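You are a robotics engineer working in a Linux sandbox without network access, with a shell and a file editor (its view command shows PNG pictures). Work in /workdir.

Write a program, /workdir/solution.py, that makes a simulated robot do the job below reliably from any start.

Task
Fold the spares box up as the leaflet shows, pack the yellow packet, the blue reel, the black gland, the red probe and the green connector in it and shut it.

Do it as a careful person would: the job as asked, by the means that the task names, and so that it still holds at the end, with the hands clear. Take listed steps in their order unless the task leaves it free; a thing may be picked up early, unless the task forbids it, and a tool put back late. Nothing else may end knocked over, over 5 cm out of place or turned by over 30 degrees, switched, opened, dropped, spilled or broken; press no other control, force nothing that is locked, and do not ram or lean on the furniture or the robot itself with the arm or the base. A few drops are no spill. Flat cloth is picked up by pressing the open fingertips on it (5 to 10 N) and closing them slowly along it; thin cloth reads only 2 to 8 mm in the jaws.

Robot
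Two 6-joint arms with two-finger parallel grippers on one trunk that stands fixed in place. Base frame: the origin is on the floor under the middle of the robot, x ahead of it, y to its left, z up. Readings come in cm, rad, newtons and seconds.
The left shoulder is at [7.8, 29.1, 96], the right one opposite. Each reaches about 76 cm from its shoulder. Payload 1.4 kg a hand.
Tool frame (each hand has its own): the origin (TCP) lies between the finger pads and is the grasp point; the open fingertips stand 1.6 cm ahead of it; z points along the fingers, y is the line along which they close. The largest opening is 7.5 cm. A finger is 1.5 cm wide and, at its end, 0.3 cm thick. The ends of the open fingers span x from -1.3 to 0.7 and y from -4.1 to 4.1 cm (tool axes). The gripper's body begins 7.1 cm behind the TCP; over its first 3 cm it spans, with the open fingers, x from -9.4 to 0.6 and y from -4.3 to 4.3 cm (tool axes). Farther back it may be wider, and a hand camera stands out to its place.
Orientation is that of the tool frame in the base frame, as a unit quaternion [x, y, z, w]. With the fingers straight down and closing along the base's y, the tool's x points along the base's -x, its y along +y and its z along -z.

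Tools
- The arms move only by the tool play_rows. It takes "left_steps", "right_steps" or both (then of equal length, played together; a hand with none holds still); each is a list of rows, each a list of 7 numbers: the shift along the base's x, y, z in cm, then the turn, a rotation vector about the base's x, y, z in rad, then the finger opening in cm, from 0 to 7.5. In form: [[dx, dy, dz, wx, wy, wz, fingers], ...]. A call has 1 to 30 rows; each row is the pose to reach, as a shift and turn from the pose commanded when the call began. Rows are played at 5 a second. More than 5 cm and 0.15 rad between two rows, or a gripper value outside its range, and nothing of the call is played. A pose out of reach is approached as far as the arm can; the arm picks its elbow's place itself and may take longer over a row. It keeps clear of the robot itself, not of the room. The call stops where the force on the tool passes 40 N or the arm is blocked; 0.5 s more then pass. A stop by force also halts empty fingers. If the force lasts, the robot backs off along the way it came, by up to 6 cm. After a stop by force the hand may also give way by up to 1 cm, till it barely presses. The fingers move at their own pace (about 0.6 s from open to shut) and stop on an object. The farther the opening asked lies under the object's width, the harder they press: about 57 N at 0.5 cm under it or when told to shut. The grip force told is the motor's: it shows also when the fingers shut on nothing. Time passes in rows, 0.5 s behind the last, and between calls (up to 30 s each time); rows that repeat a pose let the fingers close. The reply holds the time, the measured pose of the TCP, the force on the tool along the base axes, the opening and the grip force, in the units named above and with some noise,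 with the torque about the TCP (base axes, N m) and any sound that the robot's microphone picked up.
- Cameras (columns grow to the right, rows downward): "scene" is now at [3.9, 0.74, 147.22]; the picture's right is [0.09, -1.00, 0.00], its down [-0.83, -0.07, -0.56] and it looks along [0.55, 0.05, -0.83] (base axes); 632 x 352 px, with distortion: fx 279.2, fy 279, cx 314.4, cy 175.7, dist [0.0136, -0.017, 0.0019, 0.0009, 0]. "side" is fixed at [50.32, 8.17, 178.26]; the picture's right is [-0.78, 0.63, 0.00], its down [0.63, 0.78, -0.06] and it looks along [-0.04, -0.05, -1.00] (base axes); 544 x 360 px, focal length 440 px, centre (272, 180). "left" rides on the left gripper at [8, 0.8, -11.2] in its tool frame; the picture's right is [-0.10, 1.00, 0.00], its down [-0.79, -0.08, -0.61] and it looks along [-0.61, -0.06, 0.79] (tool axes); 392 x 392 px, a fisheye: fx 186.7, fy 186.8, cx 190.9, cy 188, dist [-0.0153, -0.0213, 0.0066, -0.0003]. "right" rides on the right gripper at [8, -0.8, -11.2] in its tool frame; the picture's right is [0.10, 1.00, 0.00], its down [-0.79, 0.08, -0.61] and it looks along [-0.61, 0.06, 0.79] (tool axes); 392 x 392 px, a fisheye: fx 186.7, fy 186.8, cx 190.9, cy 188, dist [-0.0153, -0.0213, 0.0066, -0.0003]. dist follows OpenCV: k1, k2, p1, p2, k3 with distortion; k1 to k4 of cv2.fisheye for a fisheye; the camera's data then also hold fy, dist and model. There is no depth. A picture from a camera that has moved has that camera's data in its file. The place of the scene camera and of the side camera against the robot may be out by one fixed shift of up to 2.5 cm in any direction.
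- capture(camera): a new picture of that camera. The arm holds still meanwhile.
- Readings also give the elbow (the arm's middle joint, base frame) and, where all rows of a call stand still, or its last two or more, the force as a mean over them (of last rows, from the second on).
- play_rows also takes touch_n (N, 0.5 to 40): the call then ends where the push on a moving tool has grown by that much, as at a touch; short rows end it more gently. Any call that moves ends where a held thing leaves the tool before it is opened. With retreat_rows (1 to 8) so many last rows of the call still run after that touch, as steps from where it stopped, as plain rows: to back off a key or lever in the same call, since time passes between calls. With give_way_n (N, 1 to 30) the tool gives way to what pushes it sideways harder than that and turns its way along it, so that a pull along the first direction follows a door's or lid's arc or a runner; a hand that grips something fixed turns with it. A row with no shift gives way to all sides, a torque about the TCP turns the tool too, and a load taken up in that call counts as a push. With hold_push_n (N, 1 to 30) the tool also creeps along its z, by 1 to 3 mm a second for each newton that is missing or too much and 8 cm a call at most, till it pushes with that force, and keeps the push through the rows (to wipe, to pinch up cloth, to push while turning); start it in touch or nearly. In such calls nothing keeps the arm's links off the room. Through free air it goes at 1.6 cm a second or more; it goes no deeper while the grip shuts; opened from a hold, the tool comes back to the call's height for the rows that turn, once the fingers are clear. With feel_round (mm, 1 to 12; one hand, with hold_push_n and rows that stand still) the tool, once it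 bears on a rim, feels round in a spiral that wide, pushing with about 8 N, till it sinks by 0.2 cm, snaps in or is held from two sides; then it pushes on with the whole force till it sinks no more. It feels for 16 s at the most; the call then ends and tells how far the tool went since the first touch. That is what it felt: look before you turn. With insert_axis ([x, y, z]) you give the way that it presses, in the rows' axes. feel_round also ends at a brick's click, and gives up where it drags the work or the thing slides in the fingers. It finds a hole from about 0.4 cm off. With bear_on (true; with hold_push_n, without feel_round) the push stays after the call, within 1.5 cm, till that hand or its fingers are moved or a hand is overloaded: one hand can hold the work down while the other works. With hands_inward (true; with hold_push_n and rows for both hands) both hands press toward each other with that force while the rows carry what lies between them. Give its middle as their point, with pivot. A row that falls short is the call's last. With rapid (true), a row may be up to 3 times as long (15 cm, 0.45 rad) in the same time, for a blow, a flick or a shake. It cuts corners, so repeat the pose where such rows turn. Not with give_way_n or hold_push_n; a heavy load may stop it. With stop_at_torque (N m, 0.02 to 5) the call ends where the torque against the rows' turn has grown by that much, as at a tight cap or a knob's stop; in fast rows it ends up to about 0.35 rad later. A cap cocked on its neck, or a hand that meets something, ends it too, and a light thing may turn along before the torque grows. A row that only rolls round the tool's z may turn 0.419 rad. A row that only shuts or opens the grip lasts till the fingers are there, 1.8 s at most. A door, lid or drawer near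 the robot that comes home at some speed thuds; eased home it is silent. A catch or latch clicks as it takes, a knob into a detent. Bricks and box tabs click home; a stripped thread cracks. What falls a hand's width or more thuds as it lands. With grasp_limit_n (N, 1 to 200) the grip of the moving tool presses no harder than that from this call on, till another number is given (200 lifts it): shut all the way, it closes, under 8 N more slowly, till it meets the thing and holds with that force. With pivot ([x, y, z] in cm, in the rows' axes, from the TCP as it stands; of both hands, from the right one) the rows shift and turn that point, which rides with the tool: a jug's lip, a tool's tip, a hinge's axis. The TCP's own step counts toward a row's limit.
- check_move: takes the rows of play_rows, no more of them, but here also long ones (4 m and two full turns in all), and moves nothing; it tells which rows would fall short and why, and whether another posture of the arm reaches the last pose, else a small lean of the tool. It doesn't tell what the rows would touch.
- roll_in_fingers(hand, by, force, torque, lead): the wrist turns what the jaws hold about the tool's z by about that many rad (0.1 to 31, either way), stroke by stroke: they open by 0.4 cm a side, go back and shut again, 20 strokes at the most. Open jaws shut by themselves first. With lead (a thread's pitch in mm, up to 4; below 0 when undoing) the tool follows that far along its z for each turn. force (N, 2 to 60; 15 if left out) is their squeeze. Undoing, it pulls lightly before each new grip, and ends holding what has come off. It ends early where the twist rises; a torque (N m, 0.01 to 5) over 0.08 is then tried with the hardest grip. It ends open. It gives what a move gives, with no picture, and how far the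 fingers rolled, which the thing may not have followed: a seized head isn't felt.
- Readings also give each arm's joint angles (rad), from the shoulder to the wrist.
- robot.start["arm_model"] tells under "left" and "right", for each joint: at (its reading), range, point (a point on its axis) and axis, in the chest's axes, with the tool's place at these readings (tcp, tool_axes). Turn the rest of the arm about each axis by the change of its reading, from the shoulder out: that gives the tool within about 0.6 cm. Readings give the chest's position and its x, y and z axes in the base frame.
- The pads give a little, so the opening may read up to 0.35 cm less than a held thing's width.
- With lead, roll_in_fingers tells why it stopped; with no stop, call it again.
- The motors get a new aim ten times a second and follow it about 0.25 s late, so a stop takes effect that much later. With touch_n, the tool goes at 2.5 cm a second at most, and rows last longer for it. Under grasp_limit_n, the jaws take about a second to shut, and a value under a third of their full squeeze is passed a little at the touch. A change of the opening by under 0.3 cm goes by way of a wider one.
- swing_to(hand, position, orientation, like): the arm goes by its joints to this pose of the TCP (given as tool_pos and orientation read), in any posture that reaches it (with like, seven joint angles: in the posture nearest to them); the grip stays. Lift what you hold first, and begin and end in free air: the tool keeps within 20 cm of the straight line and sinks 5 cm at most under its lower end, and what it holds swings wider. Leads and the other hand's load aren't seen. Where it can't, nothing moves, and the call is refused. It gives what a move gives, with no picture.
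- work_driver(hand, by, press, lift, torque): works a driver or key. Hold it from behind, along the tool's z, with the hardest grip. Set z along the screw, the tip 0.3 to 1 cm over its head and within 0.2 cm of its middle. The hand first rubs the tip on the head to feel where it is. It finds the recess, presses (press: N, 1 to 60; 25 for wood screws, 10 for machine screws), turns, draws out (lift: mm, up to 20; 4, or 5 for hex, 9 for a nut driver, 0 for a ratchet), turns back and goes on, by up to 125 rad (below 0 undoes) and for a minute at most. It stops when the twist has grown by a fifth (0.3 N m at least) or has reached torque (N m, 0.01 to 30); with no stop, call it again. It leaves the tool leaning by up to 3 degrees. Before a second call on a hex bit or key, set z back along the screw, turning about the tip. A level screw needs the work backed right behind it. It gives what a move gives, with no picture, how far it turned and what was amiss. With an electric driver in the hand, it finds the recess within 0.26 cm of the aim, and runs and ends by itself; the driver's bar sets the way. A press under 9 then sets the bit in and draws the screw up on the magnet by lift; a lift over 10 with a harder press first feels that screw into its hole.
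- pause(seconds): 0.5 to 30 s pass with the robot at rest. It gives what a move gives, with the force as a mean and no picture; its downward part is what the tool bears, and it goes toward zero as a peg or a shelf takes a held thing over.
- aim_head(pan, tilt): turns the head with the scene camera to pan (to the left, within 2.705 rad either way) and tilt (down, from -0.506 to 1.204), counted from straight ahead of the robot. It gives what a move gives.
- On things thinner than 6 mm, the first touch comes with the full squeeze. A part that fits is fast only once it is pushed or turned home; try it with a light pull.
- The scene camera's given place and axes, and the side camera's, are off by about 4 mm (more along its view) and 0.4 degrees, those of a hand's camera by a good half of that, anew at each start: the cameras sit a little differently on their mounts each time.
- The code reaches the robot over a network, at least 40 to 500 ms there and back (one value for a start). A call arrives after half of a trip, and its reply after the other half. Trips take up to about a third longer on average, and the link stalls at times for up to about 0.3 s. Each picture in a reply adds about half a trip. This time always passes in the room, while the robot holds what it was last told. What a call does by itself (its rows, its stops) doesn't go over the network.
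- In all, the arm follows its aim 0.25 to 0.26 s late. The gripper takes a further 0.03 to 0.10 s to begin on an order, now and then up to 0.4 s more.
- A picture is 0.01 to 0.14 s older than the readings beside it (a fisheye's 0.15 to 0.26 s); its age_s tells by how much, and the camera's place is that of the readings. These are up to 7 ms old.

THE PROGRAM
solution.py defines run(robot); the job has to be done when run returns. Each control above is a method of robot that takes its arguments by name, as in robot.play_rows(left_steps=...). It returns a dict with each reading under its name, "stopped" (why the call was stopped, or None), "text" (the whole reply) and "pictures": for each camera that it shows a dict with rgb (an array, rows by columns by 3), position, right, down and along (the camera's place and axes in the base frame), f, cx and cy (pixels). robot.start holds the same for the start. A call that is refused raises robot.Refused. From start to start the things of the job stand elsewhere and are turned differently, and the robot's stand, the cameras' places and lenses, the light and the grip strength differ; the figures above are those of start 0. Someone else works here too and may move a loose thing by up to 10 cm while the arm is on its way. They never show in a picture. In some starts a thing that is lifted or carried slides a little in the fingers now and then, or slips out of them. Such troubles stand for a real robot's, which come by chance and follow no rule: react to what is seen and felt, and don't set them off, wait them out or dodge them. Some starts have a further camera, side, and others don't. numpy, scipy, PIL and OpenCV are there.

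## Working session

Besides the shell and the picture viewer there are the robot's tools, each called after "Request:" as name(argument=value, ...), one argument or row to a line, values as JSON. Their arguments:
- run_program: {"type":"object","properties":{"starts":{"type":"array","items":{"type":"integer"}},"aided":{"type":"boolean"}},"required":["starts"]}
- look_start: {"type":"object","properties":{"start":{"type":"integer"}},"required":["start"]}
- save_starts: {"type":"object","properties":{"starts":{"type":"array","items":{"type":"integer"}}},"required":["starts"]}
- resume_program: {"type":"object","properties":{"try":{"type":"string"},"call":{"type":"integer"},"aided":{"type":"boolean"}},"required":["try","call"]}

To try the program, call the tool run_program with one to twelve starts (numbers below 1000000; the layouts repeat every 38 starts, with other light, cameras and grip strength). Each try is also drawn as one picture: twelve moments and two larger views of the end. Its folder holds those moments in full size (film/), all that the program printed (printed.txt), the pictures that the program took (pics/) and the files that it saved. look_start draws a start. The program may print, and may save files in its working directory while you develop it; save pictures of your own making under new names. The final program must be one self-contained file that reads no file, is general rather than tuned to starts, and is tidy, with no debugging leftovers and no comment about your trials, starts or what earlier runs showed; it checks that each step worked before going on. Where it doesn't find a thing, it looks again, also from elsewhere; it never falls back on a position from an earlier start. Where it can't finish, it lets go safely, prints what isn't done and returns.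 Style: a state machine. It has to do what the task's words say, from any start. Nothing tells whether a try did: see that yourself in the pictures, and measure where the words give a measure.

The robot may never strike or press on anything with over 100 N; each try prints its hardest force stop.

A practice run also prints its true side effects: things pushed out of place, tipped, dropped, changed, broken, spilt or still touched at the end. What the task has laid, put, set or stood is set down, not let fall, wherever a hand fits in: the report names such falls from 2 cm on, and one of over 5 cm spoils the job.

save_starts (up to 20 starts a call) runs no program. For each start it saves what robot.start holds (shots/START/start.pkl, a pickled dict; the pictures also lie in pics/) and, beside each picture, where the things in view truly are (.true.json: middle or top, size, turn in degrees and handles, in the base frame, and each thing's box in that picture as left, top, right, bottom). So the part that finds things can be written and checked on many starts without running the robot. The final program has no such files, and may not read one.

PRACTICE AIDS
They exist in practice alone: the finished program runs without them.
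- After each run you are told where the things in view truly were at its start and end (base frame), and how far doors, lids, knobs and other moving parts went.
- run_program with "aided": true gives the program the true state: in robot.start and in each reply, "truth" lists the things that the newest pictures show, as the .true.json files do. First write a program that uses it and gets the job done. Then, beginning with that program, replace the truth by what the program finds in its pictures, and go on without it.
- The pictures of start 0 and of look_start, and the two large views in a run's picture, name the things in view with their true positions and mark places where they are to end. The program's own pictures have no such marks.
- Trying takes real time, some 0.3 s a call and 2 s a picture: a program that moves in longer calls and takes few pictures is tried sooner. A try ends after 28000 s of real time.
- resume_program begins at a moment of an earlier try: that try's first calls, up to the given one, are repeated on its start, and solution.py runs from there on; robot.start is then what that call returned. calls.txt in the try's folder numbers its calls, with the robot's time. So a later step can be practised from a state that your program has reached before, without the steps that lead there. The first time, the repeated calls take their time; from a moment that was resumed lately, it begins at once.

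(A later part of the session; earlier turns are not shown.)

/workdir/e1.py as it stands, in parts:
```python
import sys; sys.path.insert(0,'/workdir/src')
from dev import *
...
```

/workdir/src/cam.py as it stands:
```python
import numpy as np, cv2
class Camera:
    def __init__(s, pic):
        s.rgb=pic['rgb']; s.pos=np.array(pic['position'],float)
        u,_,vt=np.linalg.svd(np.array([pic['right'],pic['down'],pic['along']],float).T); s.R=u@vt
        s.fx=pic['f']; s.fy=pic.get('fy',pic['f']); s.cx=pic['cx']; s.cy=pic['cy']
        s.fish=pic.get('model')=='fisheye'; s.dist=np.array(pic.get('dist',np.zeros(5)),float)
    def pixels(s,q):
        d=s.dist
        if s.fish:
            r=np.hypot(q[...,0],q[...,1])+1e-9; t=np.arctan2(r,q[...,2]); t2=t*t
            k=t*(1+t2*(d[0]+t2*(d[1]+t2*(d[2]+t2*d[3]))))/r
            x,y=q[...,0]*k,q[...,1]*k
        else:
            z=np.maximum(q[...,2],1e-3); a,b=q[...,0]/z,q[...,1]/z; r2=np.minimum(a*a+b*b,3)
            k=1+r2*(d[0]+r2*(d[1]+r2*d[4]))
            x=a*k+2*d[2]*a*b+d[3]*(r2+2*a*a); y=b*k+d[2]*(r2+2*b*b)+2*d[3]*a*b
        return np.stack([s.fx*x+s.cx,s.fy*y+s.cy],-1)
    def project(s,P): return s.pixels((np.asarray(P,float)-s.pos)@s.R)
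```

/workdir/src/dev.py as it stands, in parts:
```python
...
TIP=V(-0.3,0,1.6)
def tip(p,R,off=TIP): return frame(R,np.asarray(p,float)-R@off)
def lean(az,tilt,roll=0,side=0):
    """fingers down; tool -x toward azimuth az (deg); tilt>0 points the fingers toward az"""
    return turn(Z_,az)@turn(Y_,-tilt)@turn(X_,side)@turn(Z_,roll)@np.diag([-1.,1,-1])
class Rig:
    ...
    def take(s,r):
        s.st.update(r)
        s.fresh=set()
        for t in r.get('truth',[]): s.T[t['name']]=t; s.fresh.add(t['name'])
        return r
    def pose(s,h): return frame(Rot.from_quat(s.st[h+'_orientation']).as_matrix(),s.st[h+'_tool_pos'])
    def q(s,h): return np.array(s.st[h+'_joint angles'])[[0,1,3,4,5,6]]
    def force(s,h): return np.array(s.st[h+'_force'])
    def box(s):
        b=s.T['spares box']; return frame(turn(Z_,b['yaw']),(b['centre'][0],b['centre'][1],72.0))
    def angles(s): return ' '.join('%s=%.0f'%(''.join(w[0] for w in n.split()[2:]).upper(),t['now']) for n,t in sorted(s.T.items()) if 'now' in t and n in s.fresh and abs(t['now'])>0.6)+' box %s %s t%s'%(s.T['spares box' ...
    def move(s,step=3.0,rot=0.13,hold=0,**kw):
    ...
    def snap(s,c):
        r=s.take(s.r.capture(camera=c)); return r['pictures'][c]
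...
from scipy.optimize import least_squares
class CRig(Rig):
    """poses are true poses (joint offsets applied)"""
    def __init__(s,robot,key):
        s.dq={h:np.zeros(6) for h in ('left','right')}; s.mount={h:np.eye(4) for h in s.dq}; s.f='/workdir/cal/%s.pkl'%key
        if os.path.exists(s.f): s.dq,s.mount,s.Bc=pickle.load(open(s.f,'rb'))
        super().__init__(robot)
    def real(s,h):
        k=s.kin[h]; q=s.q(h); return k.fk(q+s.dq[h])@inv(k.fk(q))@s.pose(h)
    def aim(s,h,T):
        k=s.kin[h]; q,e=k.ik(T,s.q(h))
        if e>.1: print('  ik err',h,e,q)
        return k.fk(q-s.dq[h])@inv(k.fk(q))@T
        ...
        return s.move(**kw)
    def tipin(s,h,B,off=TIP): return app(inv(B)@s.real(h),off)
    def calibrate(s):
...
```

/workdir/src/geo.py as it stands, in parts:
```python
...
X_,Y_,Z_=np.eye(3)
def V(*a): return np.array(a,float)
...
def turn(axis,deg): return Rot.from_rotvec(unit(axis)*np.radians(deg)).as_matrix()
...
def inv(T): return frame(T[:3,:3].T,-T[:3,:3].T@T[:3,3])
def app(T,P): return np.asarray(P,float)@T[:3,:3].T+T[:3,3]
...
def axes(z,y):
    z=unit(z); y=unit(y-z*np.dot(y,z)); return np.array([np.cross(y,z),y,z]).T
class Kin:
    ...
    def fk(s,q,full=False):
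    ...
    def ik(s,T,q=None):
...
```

```bash
cd /workdir; python3 - <<'E'
s=open('src/dev.py').read()
a=s.index("    def aim(s,h,T):"); b=s.index("    def tipin")
s=s[:a]+'''    def aim(s,h,T,F=None,off=TIP):
        k=s.kin[h]; q,e=k.ik(T,s.q(h))
        if e>.1: print('  ik err',h,round(e,1),q)
        d=-s.dq[h]
        if F is not None:
            _,J,_=k.fk(q,True); d=d+J.T@np.r_[F,np.cross(T[:3,:3]@off,F)]/100/KQ
        return k.fk(q+d)@inv(k.fk(q))@T
    def go(s,**kw):
        for h in ('left','right'):
            if h in kw:
                p=kw[h] if isinstance(kw[h],list) else [kw[h]]
                kw[h]=[(None if w[0] is None else s.aim(h,w[0],*w[2:]),w[1]) if isinstance(w,tuple) else s.aim(h,w) for w in p]
        return s.move(**kw)
'''+s[b:]
s=s.replace("class CRig","KQ=V(80,80,80,10,10,10)\nclass CRig")
open('src/dev.py','w').write(s)
E
cat > solution.py <<'E'
import sys; sys.path.insert(0,'/workdir/src')
from dev import *
def run(robot):
    g=CRig(robot,2); B=g.box(); RB=B[:3,:3]
    P=lambda *p:app(B,p)
    g.move(right=tip((28,-32,95),lean(0,0)))
    RL=lean(-90,25)
    g.go(left=[(tip(P(3,-5,8),RL),0),tip(P(3,-5,1.0),RL)],hold=2)
    g.go(left=(tip(P(3,-5,.2),RL),0,V(0,0,-20)),hold=2,step=.4); print(g.tipin('left',B),g.force('left'))
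    for si,ti,pre in ((5,20,5),(20,20,5),(5,20,9),(20,20,9)):
        z=turn(Y_,-si)@turn(X_,-ti)@V(0,0,-1); R=RB@axes(z,-X_)
        if R[:,0]@RB[:,1]<0: R=R@turn(Z_,180)
        off=V(-.3,3.75*np.sign(R[:,1]@RB@-X_),1.6)
        T=lambda p,F=(0,0,0):(tip(P(*p),R,off),7.5,RB@V(*F),off)
        def rep(t): print(t,g.tipin('right',B,off),'F',(RB.T@g.force('right')).round(1),g.angles())
        print('---',si,ti,pre)
        g.go(right=[T((-15.5,4,5)),T((-15.5,4,1.0))],hold=1)
        if si==5 and pre==5: g.snap('right')
        g.go(right=[T((-15.3,4,0),(0,0,-3)),T((-14.25,4,0),(2,0,-3)),T((-14.25,4,0),(pre,0,-2))],hold=2,step=.5); rep('pre')
        for zz in (0.3,0.7,1.2,2.0):
            g.go(right=T((-9.15-np.sqrt(5.1**2-zz*zz),4,zz),(pre*(1-zz/4),0,1)),hold=1,step=.3); rep('z%.1f'%zz)
        if g.T['spares box left side']['now']>10:
            for a in (40,60,80,100,120):
                g.go(right=T((-9.15-3.6*np.cos(np.radians(a)),4,3.6*np.sin(np.radians(a)))),hold=1,step=1); rep('a%d'%a)
                g.go(right=T((-15,4,3.0)),hold=2,step=1); rep('  back')
            g.snap('right'); g.snap('scene')
            g.take(robot.pause(seconds=10)); rep('wait')
            break
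E
```

```text
(no output)
```

Request:
run_program(
  starts=[2],
  aided=true,
)

```text
start 2: the program ran to its end; ended at 76 s after 28 calls; force stops 0; side effects: spares box is still touched; picture: runs/007_start2/film.png
truly, at the start (base frame, cm): spares box middle [32.4, -1.7, 72.1], turned 174.0 degrees; yellow packet middle [46.2, 28.9, 73.0], turned -27.0 degrees; spares box inside top [32.4, -1.9, 72.3], turned 174.0 degrees; blue reel middle [53.8, 11.5, 72.9], turned -170.0 degrees; black gland middle [29.8, 33.9, 73.1], turned 108.0 degrees; red probe middle [55.3, -26.8, 73.0], turned -86.0 degrees; green connector middle [48.9, -15.2, 73.0], turned 36.0 degrees; spares box inner wall middle [33.9, 13.7, 72.1], turned to -0.0 degrees (shut 90.0, open 0.0); spares box wall top middle [33.6, 10.8, 72.1], turned to -0.0 degrees (shut 90.0, open 0.0); spares box front wall middle [33.4, 8.0, 72.1], turned to -0.0 degrees (shut 90.0, open 0.0); spares box left front ear middle [45.0, 6.8, 72.1], turned to -0.0 degrees (shut 90.0, open 0.0); surge arrester socket middle [32.0, -58.5, 74.3], turned -83.0 degrees; spares box right front ear middle [21.7, 9.1, 72.1], turned to -0.0 degrees (shut 90.0, open 0.0); spares box lid flap middle [29.7, -29.3, 72.1], turned to 0.0 degrees (shut 90.0, open 0.0); spares box left side middle [44.1, -2.9, 72.1], turned to -0.0 degrees (shut 90.0, open 0.0); black plug-in fuse middle [30.0, -66.0, 73.1], turned -86.0 degrees
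truly, at the end (base frame, cm): spares box middle [31.1, -2.3, 72.2], turned 166.0 degrees; yellow packet middle [46.2, 28.9, 73.0], turned -27.0 degrees; spares box inside top [31.0, -2.5, 72.3], turned 166.0 degrees; blue reel middle [53.8, 11.5, 72.9], turned -170.0 degrees; black gland middle [29.8, 33.9, 73.1], turned 108.0 degrees; red probe middle [55.3, -26.8, 73.0], turned -86.0 degrees; green connector middle [48.9, -15.2, 73.0], turned 36.0 degrees; spares box front wall middle [33.3, 7.1, 72.2], turned to 0.8 degrees (shut 90.0, open 0.0); spares box left side middle [42.5, -5.1, 72.2], turned to -0.0 degrees (shut 90.0, open 0.0); spares box wall top middle [34.0, 9.9, 72.2], turned to -0.0 degrees (shut 90.0, open 0.0); spares box left back ear middle [40.2, -14.5, 72.2], turned to 0.0 degrees (shut 90.0, open 0.0); spares box right front ear middle [22.0, 9.9, 72.2], turned to 1.3 degrees (shut 90.0, open 0.0); spares box inner wall middle [34.7, 12.7, 72.2], turned to -0.0 degrees (shut 90.0, open 0.0); spares box right side middle [19.7, 0.4, 72.2], turned to 0.1 degrees (shut 90.0, open 0.0); spares box back wall middle [28.8, -11.8, 72.2], turned to -0.2 degrees (shut 90.0, open 0.0); spares box left front ear middle [44.7, 4.4, 72.2], turned to 1.2 degrees (shut 90.0, open 0.0)
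truly, parts that move: spares box inner wall turns from 90 (shut) to 0 (open) degrees: -0 at the start, -0 to -0 on the way, -0 at the end; spares box wall top turns from 90 (shut) to 0 (open) degrees: -0 at the start, -0 to -0 on the way, -0 at the end; spares box front wall turns from 90 (shut) to 0 (open) degrees: -0 at the start, -0 to 1.5 on the way, 0.8 at the end; spares box left front ear turns from 90 (shut) to 0 (open) degrees: -0 at the start, -0 to 1.2 on the way, 1.2 at the end; spares box right front ear turns from 90 (shut) to 0 (open) degrees: -0 at the start, -0 to 1.4 on the way, 1.3 at the end; spares box lid flap turns from 90 (shut) to 0 (open) degrees: 0 at the start, 0 to 0 on the way, 0 at the end; spares box left side turns from 90 (shut) to 0 (open) degrees: -0 at the start, -0 to 4.5 on the way, -0 at the end; spares box lid turns from 90 (shut) to 0 (open) degrees: -0 at the start, -0 to -0 on the way, -0 at the end
[ 3.82 -5.95  0.11] [-0.2  0.3 23.2]
--- 5 20 5
pre [-13.95   4.36  -0.13] F [-2.6  0.4  4. ]  box [32.4, -1.7, 72.2] 174.0 t0
z0.3 [-13.9    4.38   0.02] F [-4.7  0.2  0.5]  box [32.4, -1.7, 72.2] 174.0 t0
z0.7 [-13.93   4.37   0.2 ] F [-3.8  1.  -0.4] LS=2 box [32.4, -1.7, 72.2] 174.0 t0
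z1.2 [-13.92   4.38   0.6 ] F [-3.5  0.1 -1.5] BW=-1 FW=1 LS=4 RFE=1 box [32.4, -1.7, 72.3] 174.0 t1
z2.0 [-12.27   4.66   1.23] F [ 0.2  0.4 -0.9] FW=1 RFE=1 box [32.4, -1.7, 72.2] 174.0 t0
--- 20 20 5
pre [-13.8    4.3   -0.04] F [-5.1 -0.   2.6] FW=1 RFE=1 box [32.4, -1.7, 72.2] 174.0 t0
z0.3 [-13.8    4.29   0.07] F [-1.1  2.6 -0.1] FW=1 RFE=1 box [32.3, -1.7, 72.2] 174.0 t0
z0.7 [-13.83   4.32   0.23] F [-2.9  0.6 -0.9] BW=-1 FW=1 LS=2 RFE=1 box [32.3, -1.7, 72.2] 174.0 t0
z1.2 [-13.84   4.33   0.7 ] F [-2.7 -0.4 -1.8] BW=-1 FW=2 LS=4 RFE=1 box [32.3, -1.8, 72.3] 174.0 t1
z2.0 [-11.9    4.41   1.62] F [-2.3  0.1  0.7] FW=1 RFE=1 box [32.3, -1.8, 72.2] 174.0 t0
--- 5 20 9
pre [-13.56   4.35  -0.18] F [-8.3  1.2  2.3] FW=1 RFE=1 box [32.3, -1.8, 72.2] 174.0 t0
z0.3 [-13.12   4.59  -0.1 ] F [-6.4  0.8  2.4] FW=1 RFE=1 box [31.9, -2.0, 72.2] 172.0 t0
z0.7 [-12.77   4.77   0.  ] F [-5.2  0.6 -0.1] FW=1 LFE=1 RFE=1 box [31.6, -2.1, 72.2] 170.0 t0
z1.2 [-10.93   4.85   0.27] F [-2.1 -0.1  1.2] FW=1 LFE=1 RFE=1 box [31.6, -2.1, 72.1] 170.0 t0
z2.0 [-10.16   4.8    0.77] F [-0.8  0.  -0.1] FW=1 RFE=1 box [31.6, -2.1, 72.2] 170.0 t0
--- 20 20 9
pre [-12.02   4.73  -0.03] F [-5.9  0.4  2.8] FW=1 LFE=1 RFE=1 box [31.1, -2.3, 72.1] 167.0 t0
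z0.3 [-8.89  4.93  0.69] F [-0.8 -0.5  0. ] FW=1 LFE=1 RFE=1 box [31.1, -2.3, 72.2] 166.0 t0
z0.7 [-8.    5.19  0.44] F [ 0.2  0.3 -0.2] FW=1 LFE=1 RFE=1 box [31.1, -2.3, 72.2] 166.0 t0
z1.2 [-8.69  4.88  0.77] F [-0.3  0.2  0.1] FW=1 LFE=1 RFE=1 box [31.1, -2.3, 72.2] 166.0 t0
z2.0 [-10.08   4.58   1.59] F [-2.7 -1.8 -1. ] FW=1 LFE=1 RFE=1 box [31.1, -2.3, 72.2] 166.0 t0
```

```bash
cd /workdir; cat >> src/dev.py <<'E'
def klog(g,h):
    k=g.kin[h]; qc,_=k.ik(g.cmd[h],g.q(h)); qm,_=k.ik(g.pose(h),g.q(h)); _,J,_=k.fk(qm,True)
    W=np.r_[g.force(h)/100,g.st[h+'_ft_torque']]
    open('klog.txt','a').write(' '.join('%.4f'%v for v in np.r_[qc-qm,-J.T@W])+'\n')
E
cat > solution.py <<'E'
import sys; sys.path.insert(0,'/workdir/src')
from dev import *
def run(robot):
    g=CRig(robot,2); B=g.box(); RB=B[:3,:3]
    P=lambda *p:app(B,p)
    g.move(right=tip((28,-32,95),lean(0,0)))
    RL=lean(-80,30,0,-10)
    H=lambda z,F=(0,0,0):(tip(P(-4,0,z),RL),0,RB@V(*F))
    g.go(left=[H(8),H(1)],hold=2)
    g.go(left=[H(.2,(0,0,-3)),H(.2,(0,0,-20))],hold=2,step=.4); print(g.tipin('left',B),g.force('left')); klog(g,'left')
    for si,ti,pre in ((15,30,7),(15,30,11),(0,30,11)):
        z=turn(Y_,-si)@turn(X_,-ti)@V(0,0,-1); R=RB@axes(z,-X_)
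        if R[:,0]@RB[:,1]<0: R=R@turn(Z_,180)
        off=V(-.3,1.5*np.sign(R[:,1]@RB@-X_),1.6)
        T=lambda p,F=(0,0,0):(tip(P(*p),R,off),3.0,RB@V(*F),off)
        def rep(t): print(t,g.tipin('right',B,off),'F',(RB.T@g.force('right')).round(1),'L',(RB.T@g.force('left')).round(1),g.angles()); klog(g,'left'); klog(g,'right')
        print('---',si,ti,pre)
        g.go(right=[T((-15.5,1,5)),T((-15.5,1,1.0))],hold=1)
        if pre==7: g.snap('right')
        g.go(right=[T((-15.3,1,0),(0,0,-3)),T((-14.25,1,0),(2,0,-3))],step=.5)
        g.go(right=T((-14.25,1,0),(pre,0,-2)),left=H(.2,(-pre*.6,0,-20)),hold=2,step=.5); rep('pre')
        for a in (3,6,10,15,22,30):
            c,s=np.cos(np.radians(a)),np.sin(np.radians(a))
            g.go(right=T((-9.15-5.1*c,1,5.1*s),(pre*c+2*s,0,2*c-pre*s)),hold=1,step=.3); rep('a%.1f'%a)
            if a>9 and g.T['spares box left side']['now']<3: break
        if g.T['spares box left side']['now']>10:
            for a in (40,60,80,100):
                g.go(right=T((-9.15-3.6*np.cos(np.radians(a)),1,3.6*np.sin(np.radians(a)))),hold=1,step=1); rep('a%d'%a)
            g.go(right=T((-14,1,6.0)),hold=2,step=1); rep('  back')
            g.snap('right'); g.snap('scene')
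            g.take(robot.pause(seconds=10)); rep('wait')
            break
        g.go(right=T((-15,1,3.0)),left=H(.2,(0,0,-20)),hold=2,step=1)
E
```

```text
(no output)
```

Request:
run_program(
  starts=[2],
  aided=true,
)

```text
start 2: the program ran to its end; ended at 70 s after 25 calls; force stops 0; side effects: spares box is still touched; picture: runs/008_start2/film.png
truly, at the start (base frame, cm): spares box middle [32.4, -1.7, 72.1], turned 174.0 degrees; yellow packet middle [46.2, 28.9, 73.0], turned -27.0 degrees; spares box inside top [32.4, -1.9, 72.3], turned 174.0 degrees; blue reel middle [53.8, 11.5, 72.9], turned -170.0 degrees; black gland middle [29.8, 33.9, 73.1], turned 108.0 degrees; red probe middle [55.3, -26.8, 73.0], turned -86.0 degrees; green connector middle [48.9, -15.2, 73.0], turned 36.0 degrees; spares box inner wall middle [33.9, 13.7, 72.1], turned to -0.0 degrees (shut 90.0, open 0.0); spares box wall top middle [33.6, 10.8, 72.1], turned to -0.0 degrees (shut 90.0, open 0.0); spares box front wall middle [33.4, 8.0, 72.1], turned to -0.0 degrees (shut 90.0, open 0.0); spares box left front ear middle [45.0, 6.8, 72.1], turned to -0.0 degrees (shut 90.0, open 0.0); surge arrester socket middle [32.0, -58.5, 74.3], turned -83.0 degrees; spares box right front ear middle [21.7, 9.1, 72.1], turned to -0.0 degrees (shut 90.0, open 0.0); spares box lid flap middle [29.7, -29.3, 72.1], turned to 0.0 degrees (shut 90.0, open 0.0); spares box left side middle [44.1, -2.9, 72.1], turned to -0.0 degrees (shut 90.0, open 0.0); black plug-in fuse middle [30.0, -66.0, 73.1], turned -86.0 degrees
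truly, at the end (base frame, cm): spares box middle [29.5, -1.1, 72.1], turned 170.0 degrees; yellow packet middle [46.2, 28.9, 73.0], turned -27.0 degrees; spares box inside top [29.5, -1.3, 72.3], turned 170.0 degrees; blue reel middle [53.8, 11.5, 72.9], turned -170.0 degrees; black gland middle [29.8, 33.9, 73.1], turned 108.0 degrees; red probe middle [55.3, -26.8, 73.0], turned -86.0 degrees; green connector middle [48.9, -15.2, 73.0], turned 36.0 degrees; spares box left side middle [41.0, -3.2, 72.1], turned to 0.0 degrees (shut 90.0, open 0.0); spares box left back ear middle [39.3, -12.7, 72.2], turned to 0.2 degrees (shut 90.0, open 0.0); spares box front wall middle [31.2, 8.5, 72.2], turned to 0.0 degrees (shut 90.0, open 0.0); spares box left front ear middle [42.7, 6.4, 72.2], turned to 0.1 degrees (shut 90.0, open 0.0); spares box wall top middle [31.7, 11.3, 72.2], turned to -0.0 degrees (shut 90.0, open 0.0); spares box back wall middle [27.8, -10.7, 72.1], turned to 0.0 degrees (shut 90.0, open 0.0); spares box inner wall middle [32.2, 14.1, 72.2], turned to -0.0 degrees (shut 90.0, open 0.0); spares box right side middle [18.0, 1.0, 72.2], turned to 0.0 degrees (shut 90.0, open 0.0); spares box left lid wing middle [36.6, -21.9, 72.2], turned to 0.0 degrees (shut 90.0, open 0.0)
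truly, parts that move: spares box inner wall turns from 90 (shut) to 0 (open) degrees: -0 at the start, -0 to -0 on the way, -0 at the end; spares box wall top turns from 90 (shut) to 0 (open) degrees: -0 at the start, -0 to -0 on the way, -0 at the end; spares box front wall turns from 90 (shut) to 0 (open) degrees: -0 at the start, -0 to -0 on the way, 0 at the end; spares box left front ear turns from 90 (shut) to 0 (open) degrees: -0 at the start, -0 to 0.1 on the way, 0.1 at the end; spares box right front ear turns from 90 (shut) to 0 (open) degrees: -0 at the start, -0 to -0 on the way, -0 at the end; spares box lid flap turns from 90 (shut) to 0 (open) degrees: 0 at the start, 0 to 0 on the way, 0 at the end; spares box left side turns from 90 (shut) to 0 (open) degrees: -0 at the start, -0.1 to 0.3 on the way, 0 at the end; spares box lid turns from 90 (shut) to 0 (open) degrees: -0 at the start, -0 to -0 on the way, -0 at the end
 ! ['right hand out of reach, approached as far as the arm can: row 8 (row 8: the arm would meet the other arm; short by 0.5 cm and 0.017 rad)']
  stopped: stopped in row 3 (left hand): the arm was blocked (hand on something outside); the commanded pose is now the measured one
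pre [-15.34   1.19   0.19] F [ 0.   0.7 -0.2] L [ 0.3 -0.8  0.3]  box [32.4, -1.8, 72.2] 174.0 t0
a3.0 [-11.66   1.63   0.16] F [-4.3  0.8 -1.4] L [ 3.1 -1.6  2.4]  box [30.4, -1.1, 72.2] 170.0 t0
a6.0 [-11.45   1.75   0.14] F [-1.3  3.3 -2.1] L [ 3.5 -1.   4.8]  box [30.2, -1.1, 72.1] 170.0 t0
a10.0 [-11.35   1.84   0.17] F [-4.5  3.  -1.7] L [ 3.  -0.6  4. ]  box [30.1, -1.1, 72.2] 170.0 t0
  ! ['left hand out of reach, approached as far as the arm can: row 3 (row 3: the arm would meet the other arm; short by 0.3 cm and 0.017 rad)']
--- 15 30 11
  ! ['right hand out of reach, approached as far as the arm can: row 1 (row 1: the arm would meet the other arm; short by 3.0 cm and 0.07 rad)']
pre [-11.1    1.35   0.11] F [-10.5   0.6   3.3] L [11.1 -2.6 29.2]  box [30.1, -1.1, 72.1] 169.0 t0
  ! ['right hand out of reach, approached as far as the arm can: row 6 (row 6: the arm would meet the other arm; short by 0.5 cm and 0.017 rad)']
a3.0 [-11.09   1.3    0.15] F [-10.1   1.1  -0.4] L [ 9.2 -1.7 29. ]  box [30.1, -1.1, 72.1] 169.0 t0
a6.0 [-10.56   1.17  -0.04] F [-19.8   2.9   3.8] L [11.5 -1.2 29. ]  box [30.1, -1.1, 72.1] 169.0 t0
  stopped: stopped in row 2 (right hand): the arm was blocked (hand on the other arm); the commanded pose is now the measured one
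a10.0 [-12.18   1.01   0.18] F [-2.7 -0.7  1. ] L [-1.7  0.  -0.5]  box [30.0, -1.1, 72.1] 169.0 t0
  stopped: stopped in row 5 (left hand): the arm was blocked (hand on something outside); the commanded pose is now the measured one
--- 0 30 11
  ! ['right hand out of reach, approached as far as the arm can: row 2 (row 2: the arm would meet the other arm; short by 0.7 cm and 0.052 rad)']
pre [-12.64   1.55   0.07] F [-11.5  -0.2   4.4] L [ 9.9 -1.2 22.8]  box [29.5, -1.1, 72.1] 170.0 t0
a3.0 [-12.62   1.54   0.11] F [-9.9  1.8  0.4] L [10.7 -2.3 23.7]  box [29.5, -1.1, 72.1] 170.0 t0
a6.0 [-12.6    1.55   0.13] F [-12.    1.7   0.4] L [10.9 -2.6 22.3]  box [29.5, -1.1, 72.1] 170.0 t0
a10.0 [-12.49   1.6    0.15] F [-13.3   0.1   0.2] L [11.3 -1.7 23.1]  box [29.5, -1.1, 72.1] 170.0 t0
  ! ['right hand out of reach, approached as far as the arm can: row 3 (row 3: the arm would meet the other arm; short by 0.5 cm and 0.017 rad)']
```

```bash
cd /workdir; python3 -c "
import numpy as np
np.set_printoptions(precision=2,suppress=True,linewidth=170)
A=np.loadtxt('runs/008_start2/klog.txt'); A[:,:6]*=57.3; print(A[[0,9,10,11,12,13,14,17,18,19,20,21,22]])
"
cat > solution.py <<'E'
import sys; sys.path.insert(0,'/workdir/src')
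from dev import *
def run(robot):
    g=CRig(robot,2); B=g.box(); RB=B[:3,:3]
    P=lambda *p:app(B,p)
    g.move(left=tip((28,32,95),lean(0,0)))
    ti=20; Xi=-7.4
    def T(a,gap,z=.25,F=(0,0,0)):
        R=RB@turn(Y_,a)@axes(turn(X_,-ti)@V(0,0,-1),-X_)
        if R[:,0]@RB[:,1]<0: R=R@turn(Z_,180)
        g.sg=np.sign(R[:,1]@RB@-X_); off=V(-.3,-g.sg*gap/2,1.6)
        return (tip(P(Xi,0,z),R,off),gap,RB@V(*F),off)
    def rep(t):
        gap=g.st['right_finger_gap']
        print(t,g.tipin('right',B,V(-.3,-g.sg*gap/2,1.6)),g.tipin('right',B,V(-.3,g.sg*gap/2,1.6)),gap,g.st['right_finger_force'],'F',(RB.T@g.force('right')).round(1),g.angles()); klog(g,'right')
    g.go(right=[T(-2,7.5,6),T(-2,7.5,1)],hold=1); rep('above'); g.snap('right')
    g.go(right=[T(-2,7.5,.25,(0,0,-3)),T(-2,7.5,.25,(0,0,-14))],hold=2,step=.4); rep('down')
    g.go(right=T(-2,6.4,.25,(0,0,-14)),hold=4,grasp_limit_n=10); rep('grip')
    for a in (2,5,9,14,20,26,32,38,44):
        d=-Xi-9.15; d=-d
        # gap when the edge lies at elevation a from the inner tip
        r=np.radians(a); gap=d*np.cos(r)+np.sqrt(5.1**2-(d*np.sin(r))**2)
        g.go(right=T(a,gap-.5,.25,(0,0,-14)),hold=1,rot=.05); rep('a%d'%a)
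    g.snap('right'); g.snap('scene')
    g.go(right=T(44,7.5,1.5),hold=2); rep('open')
    g.take(robot.pause(seconds=10)); rep('wait')
E
```

```text
[[-0.01  6.02  3.    3.52  5.63 -0.64  0.1   8.63  4.97  0.94  1.07 -0.17]
 [-1.32  4.86  1.32 -5.46 10.65 -2.3  -2.39  9.73  2.23 -1.27  2.37 -0.33]
 [ 1.56  2.69  1.62  8.94 -3.    1.77  3.23  3.12  3.59  1.77 -0.51  0.29]
 [-1.33  4.88  1.29 -5.44 10.65 -2.31 -2.12  9.9   2.81 -1.    2.28 -0.36]
 [ 0.    0.    0.    0.    0.    0.    3.31  1.38  2.59  1.67 -0.91  0.24]
 [-1.39  4.84  1.44 -5.68 10.55 -2.15 -2.95  9.86  2.48 -1.07  2.44 -0.24]
 [ 1.46  1.12  0.29 10.06 -3.04  2.05  6.73  4.59  5.89  3.07 -1.48  0.49]
 [-1.73  5.25  1.04 -5.88 10.62 -1.1  -2.5   7.71  1.78 -0.88  1.84 -0.1 ]
 [ 2.51  2.96  2.4  10.85 -5.05  0.21  3.3   3.41  4.25  1.83 -0.39  0.01]
 [-1.75  5.33  0.91 -5.79 10.67 -0.8  -2.37  8.17  1.83 -0.76  1.8   0.06]
 [ 2.54  1.42  1.94  9.79 -5.75 -0.05  3.49  1.21  2.42  1.17 -0.63 -0.  ]
 [-1.79  5.33  0.89 -5.76 10.54 -0.83 -2.31  7.53  1.39 -0.89  1.71  0.03]
 [ 2.56  1.27  2.03 10.43 -5.67 -0.01  4.1   1.58  3.1   1.57 -0.8   0.01]]
```

Request:
run_program(
  starts=[2],
  aided=true,
)

```text
start 2: the program ran to its end; ended at 44 s after 18 calls; force stops 0; side effects: none; picture: runs/009_start2/film.png
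truly, at the start (base frame, cm): spares box middle [32.4, -1.7, 72.1], turned 174.0 degrees; yellow packet middle [46.2, 28.9, 73.0], turned -27.0 degrees; spares box inside top [32.4, -1.9, 72.3], turned 174.0 degrees; blue reel middle [53.8, 11.5, 72.9], turned -170.0 degrees; black gland middle [29.8, 33.9, 73.1], turned 108.0 degrees; red probe middle [55.3, -26.8, 73.0], turned -86.0 degrees; green connector middle [48.9, -15.2, 73.0], turned 36.0 degrees; spares box inner wall middle [33.9, 13.7, 72.1], turned to -0.0 degrees (shut 90.0, open 0.0); spares box wall top middle [33.6, 10.8, 72.1], turned to -0.0 degrees (shut 90.0, open 0.0); spares box front wall middle [33.4, 8.0, 72.1], turned to -0.0 degrees (shut 90.0, open 0.0); spares box left front ear middle [45.0, 6.8, 72.1], turned to -0.0 degrees (shut 90.0, open 0.0); surge arrester socket middle [32.0, -58.5, 74.3], turned -83.0 degrees; spares box right front ear middle [21.7, 9.1, 72.1], turned to -0.0 degrees (shut 90.0, open 0.0); spares box lid flap middle [29.7, -29.3, 72.1], turned to 0.0 degrees (shut 90.0, open 0.0); spares box left side middle [44.1, -2.9, 72.1], turned to -0.0 degrees (shut 90.0, open 0.0); black plug-in fuse middle [30.0, -66.0, 73.1], turned -86.0 degrees
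truly, at the end (base frame, cm): spares box middle [32.7, -1.8, 72.2], turned 174.0 degrees; yellow packet middle [46.2, 28.9, 73.0], turned -27.0 degrees; spares box inside top [32.6, -1.9, 72.3], turned 174.0 degrees; blue reel middle [53.8, 11.5, 72.9], turned -170.0 degrees; black gland middle [29.8, 33.9, 73.1], turned 108.0 degrees; red probe middle [55.3, -26.8, 73.0], turned -86.0 degrees; green connector middle [48.9, -15.2, 73.0], turned 36.0 degrees; spares box left side middle [44.3, -2.9, 72.2], turned to 0.1 degrees (shut 90.0, open 0.0); spares box left back ear middle [43.3, -12.6, 72.2], turned to 0.1 degrees (shut 90.0, open 0.0); spares box left front ear middle [45.3, 6.8, 72.2], turned to -0.0 degrees (shut 90.0, open 0.0); spares box back wall middle [31.7, -11.4, 72.2], turned to 0.0 degrees (shut 90.0, open 0.0); spares box front wall middle [33.6, 7.9, 72.2], turned to -0.0 degrees (shut 90.0, open 0.0); spares box wall top middle [33.9, 10.8, 72.2], turned to -0.0 degrees (shut 90.0, open 0.0); spares box left lid wing middle [41.3, -22.0, 72.2], turned to 0.0 degrees (shut 90.0, open 0.0); spares box inner wall middle [34.2, 13.6, 72.2], turned to -0.0 degrees (shut 90.0, open 0.0); spares box lid middle [30.8, -20.6, 72.2], turned to -0.0 degrees (shut 90.0, open 0.0)
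truly, parts that move: spares box inner wall turns from 90 (shut) to 0 (open) degrees: -0 at the start, -0 to -0 on the way, -0 at the end; spares box wall top turns from 90 (shut) to 0 (open) degrees: -0 at the start, -0 to -0 on the way, -0 at the end; spares box front wall turns from 90 (shut) to 0 (open) degrees: -0 at the start, -0 to -0 on the way, -0 at the end; spares box left front ear turns from 90 (shut) to 0 (open) degrees: -0 at the start, -0 to -0 on the way, -0 at the end; spares box right front ear turns from 90 (shut) to 0 (open) degrees: -0 at the start, -0 to -0 on the way, -0 at the end; spares box lid flap turns from 90 (shut) to 0 (open) degrees: 0 at the start, 0 to 0 on the way, 0 at the end; spares box left side turns from 90 (shut) to 0 (open) degrees: -0 at the start, -0 to 0.4 on the way, 0.1 at the end; spares box lid turns from 90 (shut) to 0 (open) degrees: -0 at the start, -0 to -0 on the way, -0 at the end
above [-7.71 -0.09  1.33] [-15.21  -0.06   1.15] 7.5 0.0 F [1.  0.2 0.4]  box [32.4, -1.7, 72.1] 174.0 t0
down [-7.44  0.37  0.04] [-14.93   0.36  -0.18] 7.49 0.0 F [-0.5  1.3 14. ]  box [32.4, -1.7, 72.1] 174.0 t0
grip [-7.63  0.32  0.06] [-14.17   0.31  -0.11] 6.54 6.0 F [-0.6  0.3 11.8]  box [32.5, -1.7, 72.1] 174.0 t0
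a2 [-7.57  0.28  0.08] [-13.99   0.29   0.29] 6.43 0.0 F [-2.2 -0.5 14.9]  box [32.5, -1.7, 72.1] 174.0 t0
a5 [-7.55  0.27  0.09] [-13.95   0.27   0.64] 6.42 0.0 F [-0.4 -0.4 14.4]  box [32.5, -1.7, 72.1] 174.0 t0
a9 [-7.48  0.28  0.12] [-13.83   0.27   1.09] 6.42 0.1 F [-1.2 -1.  15. ]  box [32.5, -1.7, 72.1] 174.0 t0
a14 [-7.45  0.26  0.17] [-13.62   0.27   1.7 ] 6.36 0.0 F [-1.3 -0.5 15.9]  box [32.5, -1.7, 72.1] 174.0 t0
a20 [-7.38  0.26  0.2 ] [-13.27   0.25   2.26] 6.24 0.0 F [-0.2 -0.2 15.3]  box [32.6, -1.7, 72.1] 174.0 t0
a26 [-7.34  0.26  0.22] [-12.76   0.24   2.8 ] 6.0 0.0 F [ 0.3  1.8 14.2]  box [32.6, -1.8, 72.1] 174.0 t0
a32 [-7.24  0.29  0.22] [-12.39   0.29   3.35] 6.02 0.0 F [ 0.2 -0.2 15.3]  box [32.6, -1.8, 72.1] 174.0 t0
a38 [-7.2   0.3   0.22] [-11.86   0.24   3.76] 5.85 0.1 F [ 0.4  0.3 14.3]  box [32.6, -1.8, 72.1] 174.0 t0
a44 [-7.16  0.35  0.19] [-11.33   0.27   4.08] 5.7 0.2 F [ 1.8  0.1 15.8]  box [32.7, -1.8, 72.1] 174.0 t0
open [-7.47  0.17  1.18] [-12.82   0.19   6.44] 7.5 0.1 F [-0.1  0.6 -1. ]  box [32.7, -1.8, 72.2] 174.0 t0
wait [-7.53  0.12  1.23] [-12.87   0.14   6.5 ] 7.5 0.1 F [-0.1 -0.1 -0.3]  box [32.7, -1.8, 72.2] 174.0 t0
```

```bash
cd /workdir; cat > solution.py <<'E'
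import sys; sys.path.insert(0,'/workdir/src')
from dev import *
def run(robot):
    g=CRig(robot,2); B=g.box(); RB=B[:3,:3]
    P=lambda *p:app(B,p)
    g.move(left=tip((28,32,95),lean(0,0)))
    ti=0; Xi=-7.4
    def T(a,gap,z=.25,F=(0,0,0),shut=False):
        R=RB@turn(Y_,a)@axes(turn(X_,-ti)@V(0,0,-1),-X_)
        if R[:,0]@RB[:,1]<0: R=R@turn(Z_,180)
        g.sg=np.sign(R[:,1]@RB@-X_); off=V(-.3,-g.sg*gap/2,1.6)
        return (tip(P(Xi,0,z),R,off),0 if shut else gap,RB@V(*F),off)
    def rep(t):
        gap=g.st['right_finger_gap']
        print(t,g.tipin('right',B,V(-.3,-g.sg*gap/2,1.6)),g.tipin('right',B,V(-.3,g.sg*gap/2,1.6)),gap,g.st['right_finger_force'],'F',(RB.T@g.force('right')).round(1),g.angles()); klog(g,'right')
    for lim,N in ((8,16),(14,25)):
        B=g.box(); RB=B[:3,:3]; F=(0,0,-N)
        g.go(right=[T(-2,7.5,6),T(-2,7.5,1)],hold=1); rep('above'); g.snap('right')
        g.go(right=[T(-2,7.5,.25,(0,0,-3)),T(-2,7.5,.25,F)],hold=2,step=.4); rep('down')
        g.grip['right']=0
        g.go(right=T(-2,6.6,.25,F,1),hold=2,grasp_limit_n=lim); rep('grip')
        for a in (1,4,8,14,20,26,32,38,44):
            d=-(-Xi-9.15)
            r=np.radians(a); gap=d*np.cos(r)+np.sqrt(5.1**2-(d*np.sin(r))**2)
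            g.go(right=T(a,min(gap,g.st['right_finger_gap']),.25,F,1),hold=0,rot=.04); rep('a%d'%a)
            if a>5 and g.T['spares box left side']['now']<2: break
        g.snap('right'); g.snap('scene')
        g.grip['right']=7.5
        g.go(right=T(a,7.5,1.5),hold=2); rep('open')
        if a==44: break
    g.take(robot.pause(seconds=10)); rep('wait')
E
```

```text
(no output)
```

Request:
run_program(
  starts=[2],
  aided=true,
)

```text
start 2: the program ran to its end; ended at 41 s after 18 calls; force stops 0; side effects: none; picture: runs/010_start2/film.png
truly, at the start (base frame, cm): spares box middle [32.4, -1.7, 72.1], turned 174.0 degrees; yellow packet middle [46.2, 28.9, 73.0], turned -27.0 degrees; spares box inside top [32.4, -1.9, 72.3], turned 174.0 degrees; blue reel middle [53.8, 11.5, 72.9], turned -170.0 degrees; black gland middle [29.8, 33.9, 73.1], turned 108.0 degrees; red probe middle [55.3, -26.8, 73.0], turned -86.0 degrees; green connector middle [48.9, -15.2, 73.0], turned 36.0 degrees; spares box inner wall middle [33.9, 13.7, 72.1], turned to -0.0 degrees (shut 90.0, open 0.0); spares box wall top middle [33.6, 10.8, 72.1], turned to -0.0 degrees (shut 90.0, open 0.0); spares box front wall middle [33.4, 8.0, 72.1], turned to -0.0 degrees (shut 90.0, open 0.0); spares box left front ear middle [45.0, 6.8, 72.1], turned to -0.0 degrees (shut 90.0, open 0.0); surge arrester socket middle [32.0, -58.5, 74.3], turned -83.0 degrees; spares box right front ear middle [21.7, 9.1, 72.1], turned to -0.0 degrees (shut 90.0, open 0.0); spares box lid flap middle [29.7, -29.3, 72.1], turned to 0.0 degrees (shut 90.0, open 0.0); spares box left side middle [44.1, -2.9, 72.1], turned to -0.0 degrees (shut 90.0, open 0.0); black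 plug-in fuse middle [30.0, -66.0, 73.1], turned -86.0 degrees
truly, at the end (base frame, cm): spares box middle [32.9, -1.8, 72.1], turned 174.0 degrees; yellow packet middle [46.2, 28.9, 73.0], turned -27.0 degrees; spares box inside top [32.9, -1.9, 72.3], turned 174.0 degrees; blue reel middle [53.8, 11.5, 72.9], turned -170.0 degrees; black gland middle [29.8, 33.9, 73.1], turned 108.0 degrees; red probe middle [55.3, -26.8, 73.0], turned -86.0 degrees; green connector middle [48.9, -15.2, 73.0], turned 36.0 degrees; spares box left side middle [44.5, -3.0, 72.3], turned to 3.4 degrees (shut 90.0, open 0.0); spares box left back ear middle [43.5, -12.7, 72.3], turned to 0.0 degrees (shut 90.0, open 0.0); spares box left front ear middle [45.6, 6.7, 72.3], turned to -0.0 degrees (shut 90.0, open 0.0); spares box back wall middle [31.8, -11.4, 72.2], turned to 0.0 degrees (shut 90.0, open 0.0); spares box front wall middle [33.9, 7.9, 72.2], turned to 0.2 degrees (shut 90.0, open 0.0); spares box wall top middle [34.3, 10.8, 72.2], turned to -0.0 degrees (shut 90.0, open 0.0); spares box inner wall middle [34.6, 13.6, 72.2], turned to -0.0 degrees (shut 90.0, open 0.0); spares box left lid wing middle [41.4, -22.0, 72.2], turned to 0.0 degrees (shut 90.0, open 0.0); spares box right side middle [21.2, -0.5, 72.2], turned to 0.0 degrees (shut 90.0, open 0.0)
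truly, parts that move: spares box inner wall turns from 90 (shut) to 0 (open) degrees: -0 at the start, -0 to -0 on the way, -0 at the end; spares box wall top turns from 90 (shut) to 0 (open) degrees: -0 at the start, -0 to -0 on the way, -0 at the end; spares box front wall turns from 90 (shut) to 0 (open) degrees: -0 at the start, -0 to 0.2 on the way, 0.2 at the end; spares box left front ear turns from 90 (shut) to 0 (open) degrees: -0 at the start, -0 to -0 on the way, -0 at the end; spares box right front ear turns from 90 (shut) to 0 (open) degrees: -0 at the start, -0 to -0 on the way, -0 at the end; spares box lid flap turns from 90 (shut) to 0 (open) degrees: 0 at the start, 0 to 0 on the way, 0 at the end; spares box left side turns from 90 (shut) to 0 (open) degrees: -0 at the start, -0 to 20.5 on the way, 3.4 at the end; spares box lid turns from 90 (shut) to 0 (open) degrees: -0 at the start, -0 to -0 on the way, -0 at the end
above [-7.6  -0.08  1.29] [-15.1   -0.03   1.09] 7.5 0.0 F [ 1.4  1.3 -0.3]  box [32.4, -1.7, 72.1] 174.0 t0
down [-7.56 -0.07 -0.27] [-15.06  -0.02  -0.49] 7.5 0.2 F [-1.8 -1.  15.2]  box [32.4, -1.7, 72.1] 174.0 t0
grip [-7.55 -0.13 -0.26] [-14.14  -0.11  -0.47] 6.59 10.6 F [-0.2  0.1 14.1]  box [32.5, -1.7, 72.1] 174.0 t0
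a1 [-7.53 -0.17 -0.21] [-14.14  -0.14  -0.11] 6.61 10.5 F [-2.1 -1.7 15.5] LS=4 box [32.5, -1.7, 72.1] 174.0 t0
a4 [-7.55 -0.17 -0.19] [-14.07  -0.13   0.2 ] 6.54 9.9 F [-2.  -1.8 14.7] LS=7 box [32.5, -1.7, 72.1] 174.0 t0
a8 [-7.51 -0.18 -0.17] [-14.    -0.13   0.68] 6.55 8.0 F [-2.2 -2.7 13.8] LS=13 box [32.5, -1.7, 72.1] 174.0 t0
a14 [-7.4  -0.21 -0.13] [-13.73  -0.16   1.35] 6.5 4.7 F [-1.5 -1.7 15.2] LS=20 box [32.5, -1.7, 72.1] 174.0 t0
a20 [-8.11 -0.09 -0.11] [-12.19  -0.05   1.27] 4.31 0.0 F [ 0.8 -0.1 12.9] LS=3 box [32.5, -1.7, 72.1] 174.0 t0
a26 [-8.33 -0.17 -0.03] [-10.04  -0.16   0.76] 1.89 0.1 F [-1.5 -2.1 12. ] LS=3 box [32.9, -1.7, 72.1] 174.0 t0
a32 [-8.28 -0.23 -0.1 ] [-8.31 -0.23 -0.09] 0.03 0.1 F [-2.5  0.3 12.6] LS=3 box [33.2, -1.7, 72.1] 174.0 t0
a38 [-8.14 -0.24 -0.11] [-8.16 -0.24 -0.09] 0.03 0.0 F [-4.  -0.5 12.3] LS=3 box [33.2, -1.7, 72.1] 174.0 t0
a44 [-8.05 -0.26 -0.1 ] [-8.08 -0.26 -0.08] 0.03 0.1 F [-4.3  0.  12.6] LS=3 box [33.1, -1.7, 72.1] 174.0 t0
open [-7.33  0.29  1.16] [-12.7    0.26   6.36] 7.47 0.1 F [-0.1 -0.1 -1.2] LS=3 box [32.9, -1.8, 72.1] 174.0 t0
wait [-7.38  0.24  1.19] [-12.74   0.22   6.39] 7.47 0.0 F [ 0.1  0.  -1.1] LS=3 box [32.9, -1.8, 72.1] 174.0 t0
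```

```bash
cd /workdir
python3 - <<'E'
s=open('solution.py').read()
s=s.replace("Xi=-7.4","Xi=-8.0").replace("((8,16),(14,25))","((11,22),)").replace("T(-2,6.6,.25,F,1)","T(-2,6.1,.25,F,1)")
s=s.replace("for a in (1,4,8,14,20,26,32,38,44):","for a in (4,12,12,20,28,36,44):")
s=s.replace("hold=0,rot=.04)","hold=0,rot=.04,grasp_limit_n=lim+a*.05)")
s=s.replace("    g.take(robot.pause(seconds=10)); rep('wait')","""    g.take(robot.pause(seconds=5)); rep('wait')
    if g.T['spares box left side']['now']<12: return
    B=g.box(); RB=B[:3,:3]
    g.go(right=(tip(P(-16,6,8),lean(70,30)),0))
    RL=lean(-70,35,0,-10)
    H=lambda z,F=(0,0,0):(tip(P(1,-5,z),RL),0,RB@V(*F))
    g.go(left=[H(8),H(1)],hold=2)
    g.go(left=[H(.2,(0,0,-3)),H(.2,(0,0,-15))],hold=2,step=.4)
    A=lambda a,r=4.2:(tip(P(-9.15-r*np.cos(np.radians(a))-.5*np.sin(np.radians(a)),5,.14+r*np.sin(np.radians(a))-.5*np.cos(np.radians(a))),lean(85,25,0,-20+min(a,130)*.15)),0)
    for top in (70,90,110,130,150):
        now=g.T['spares box left side']['now']
        g.go(right=[A(max(12,now-25),8),A(max(12,now-25),4.2)],step=2)
        g.go(right=[A(a) for a in np.arange(now,top+1,5)]+[A(top)],hold=2,step=1); rep('top%d'%top)
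        g.go(right=[A(a) for a in np.arange(top,max(top-65,15),-5)],hold=2,step=1); rep('  back')
    g.take(robot.pause(seconds=10)); rep('wait')
    g.take(robot.pause(seconds=30)); rep('wait')
    g.snap('scene')
""")
open('solution.py','w').write(s)
E
```

```text
(no output)
```

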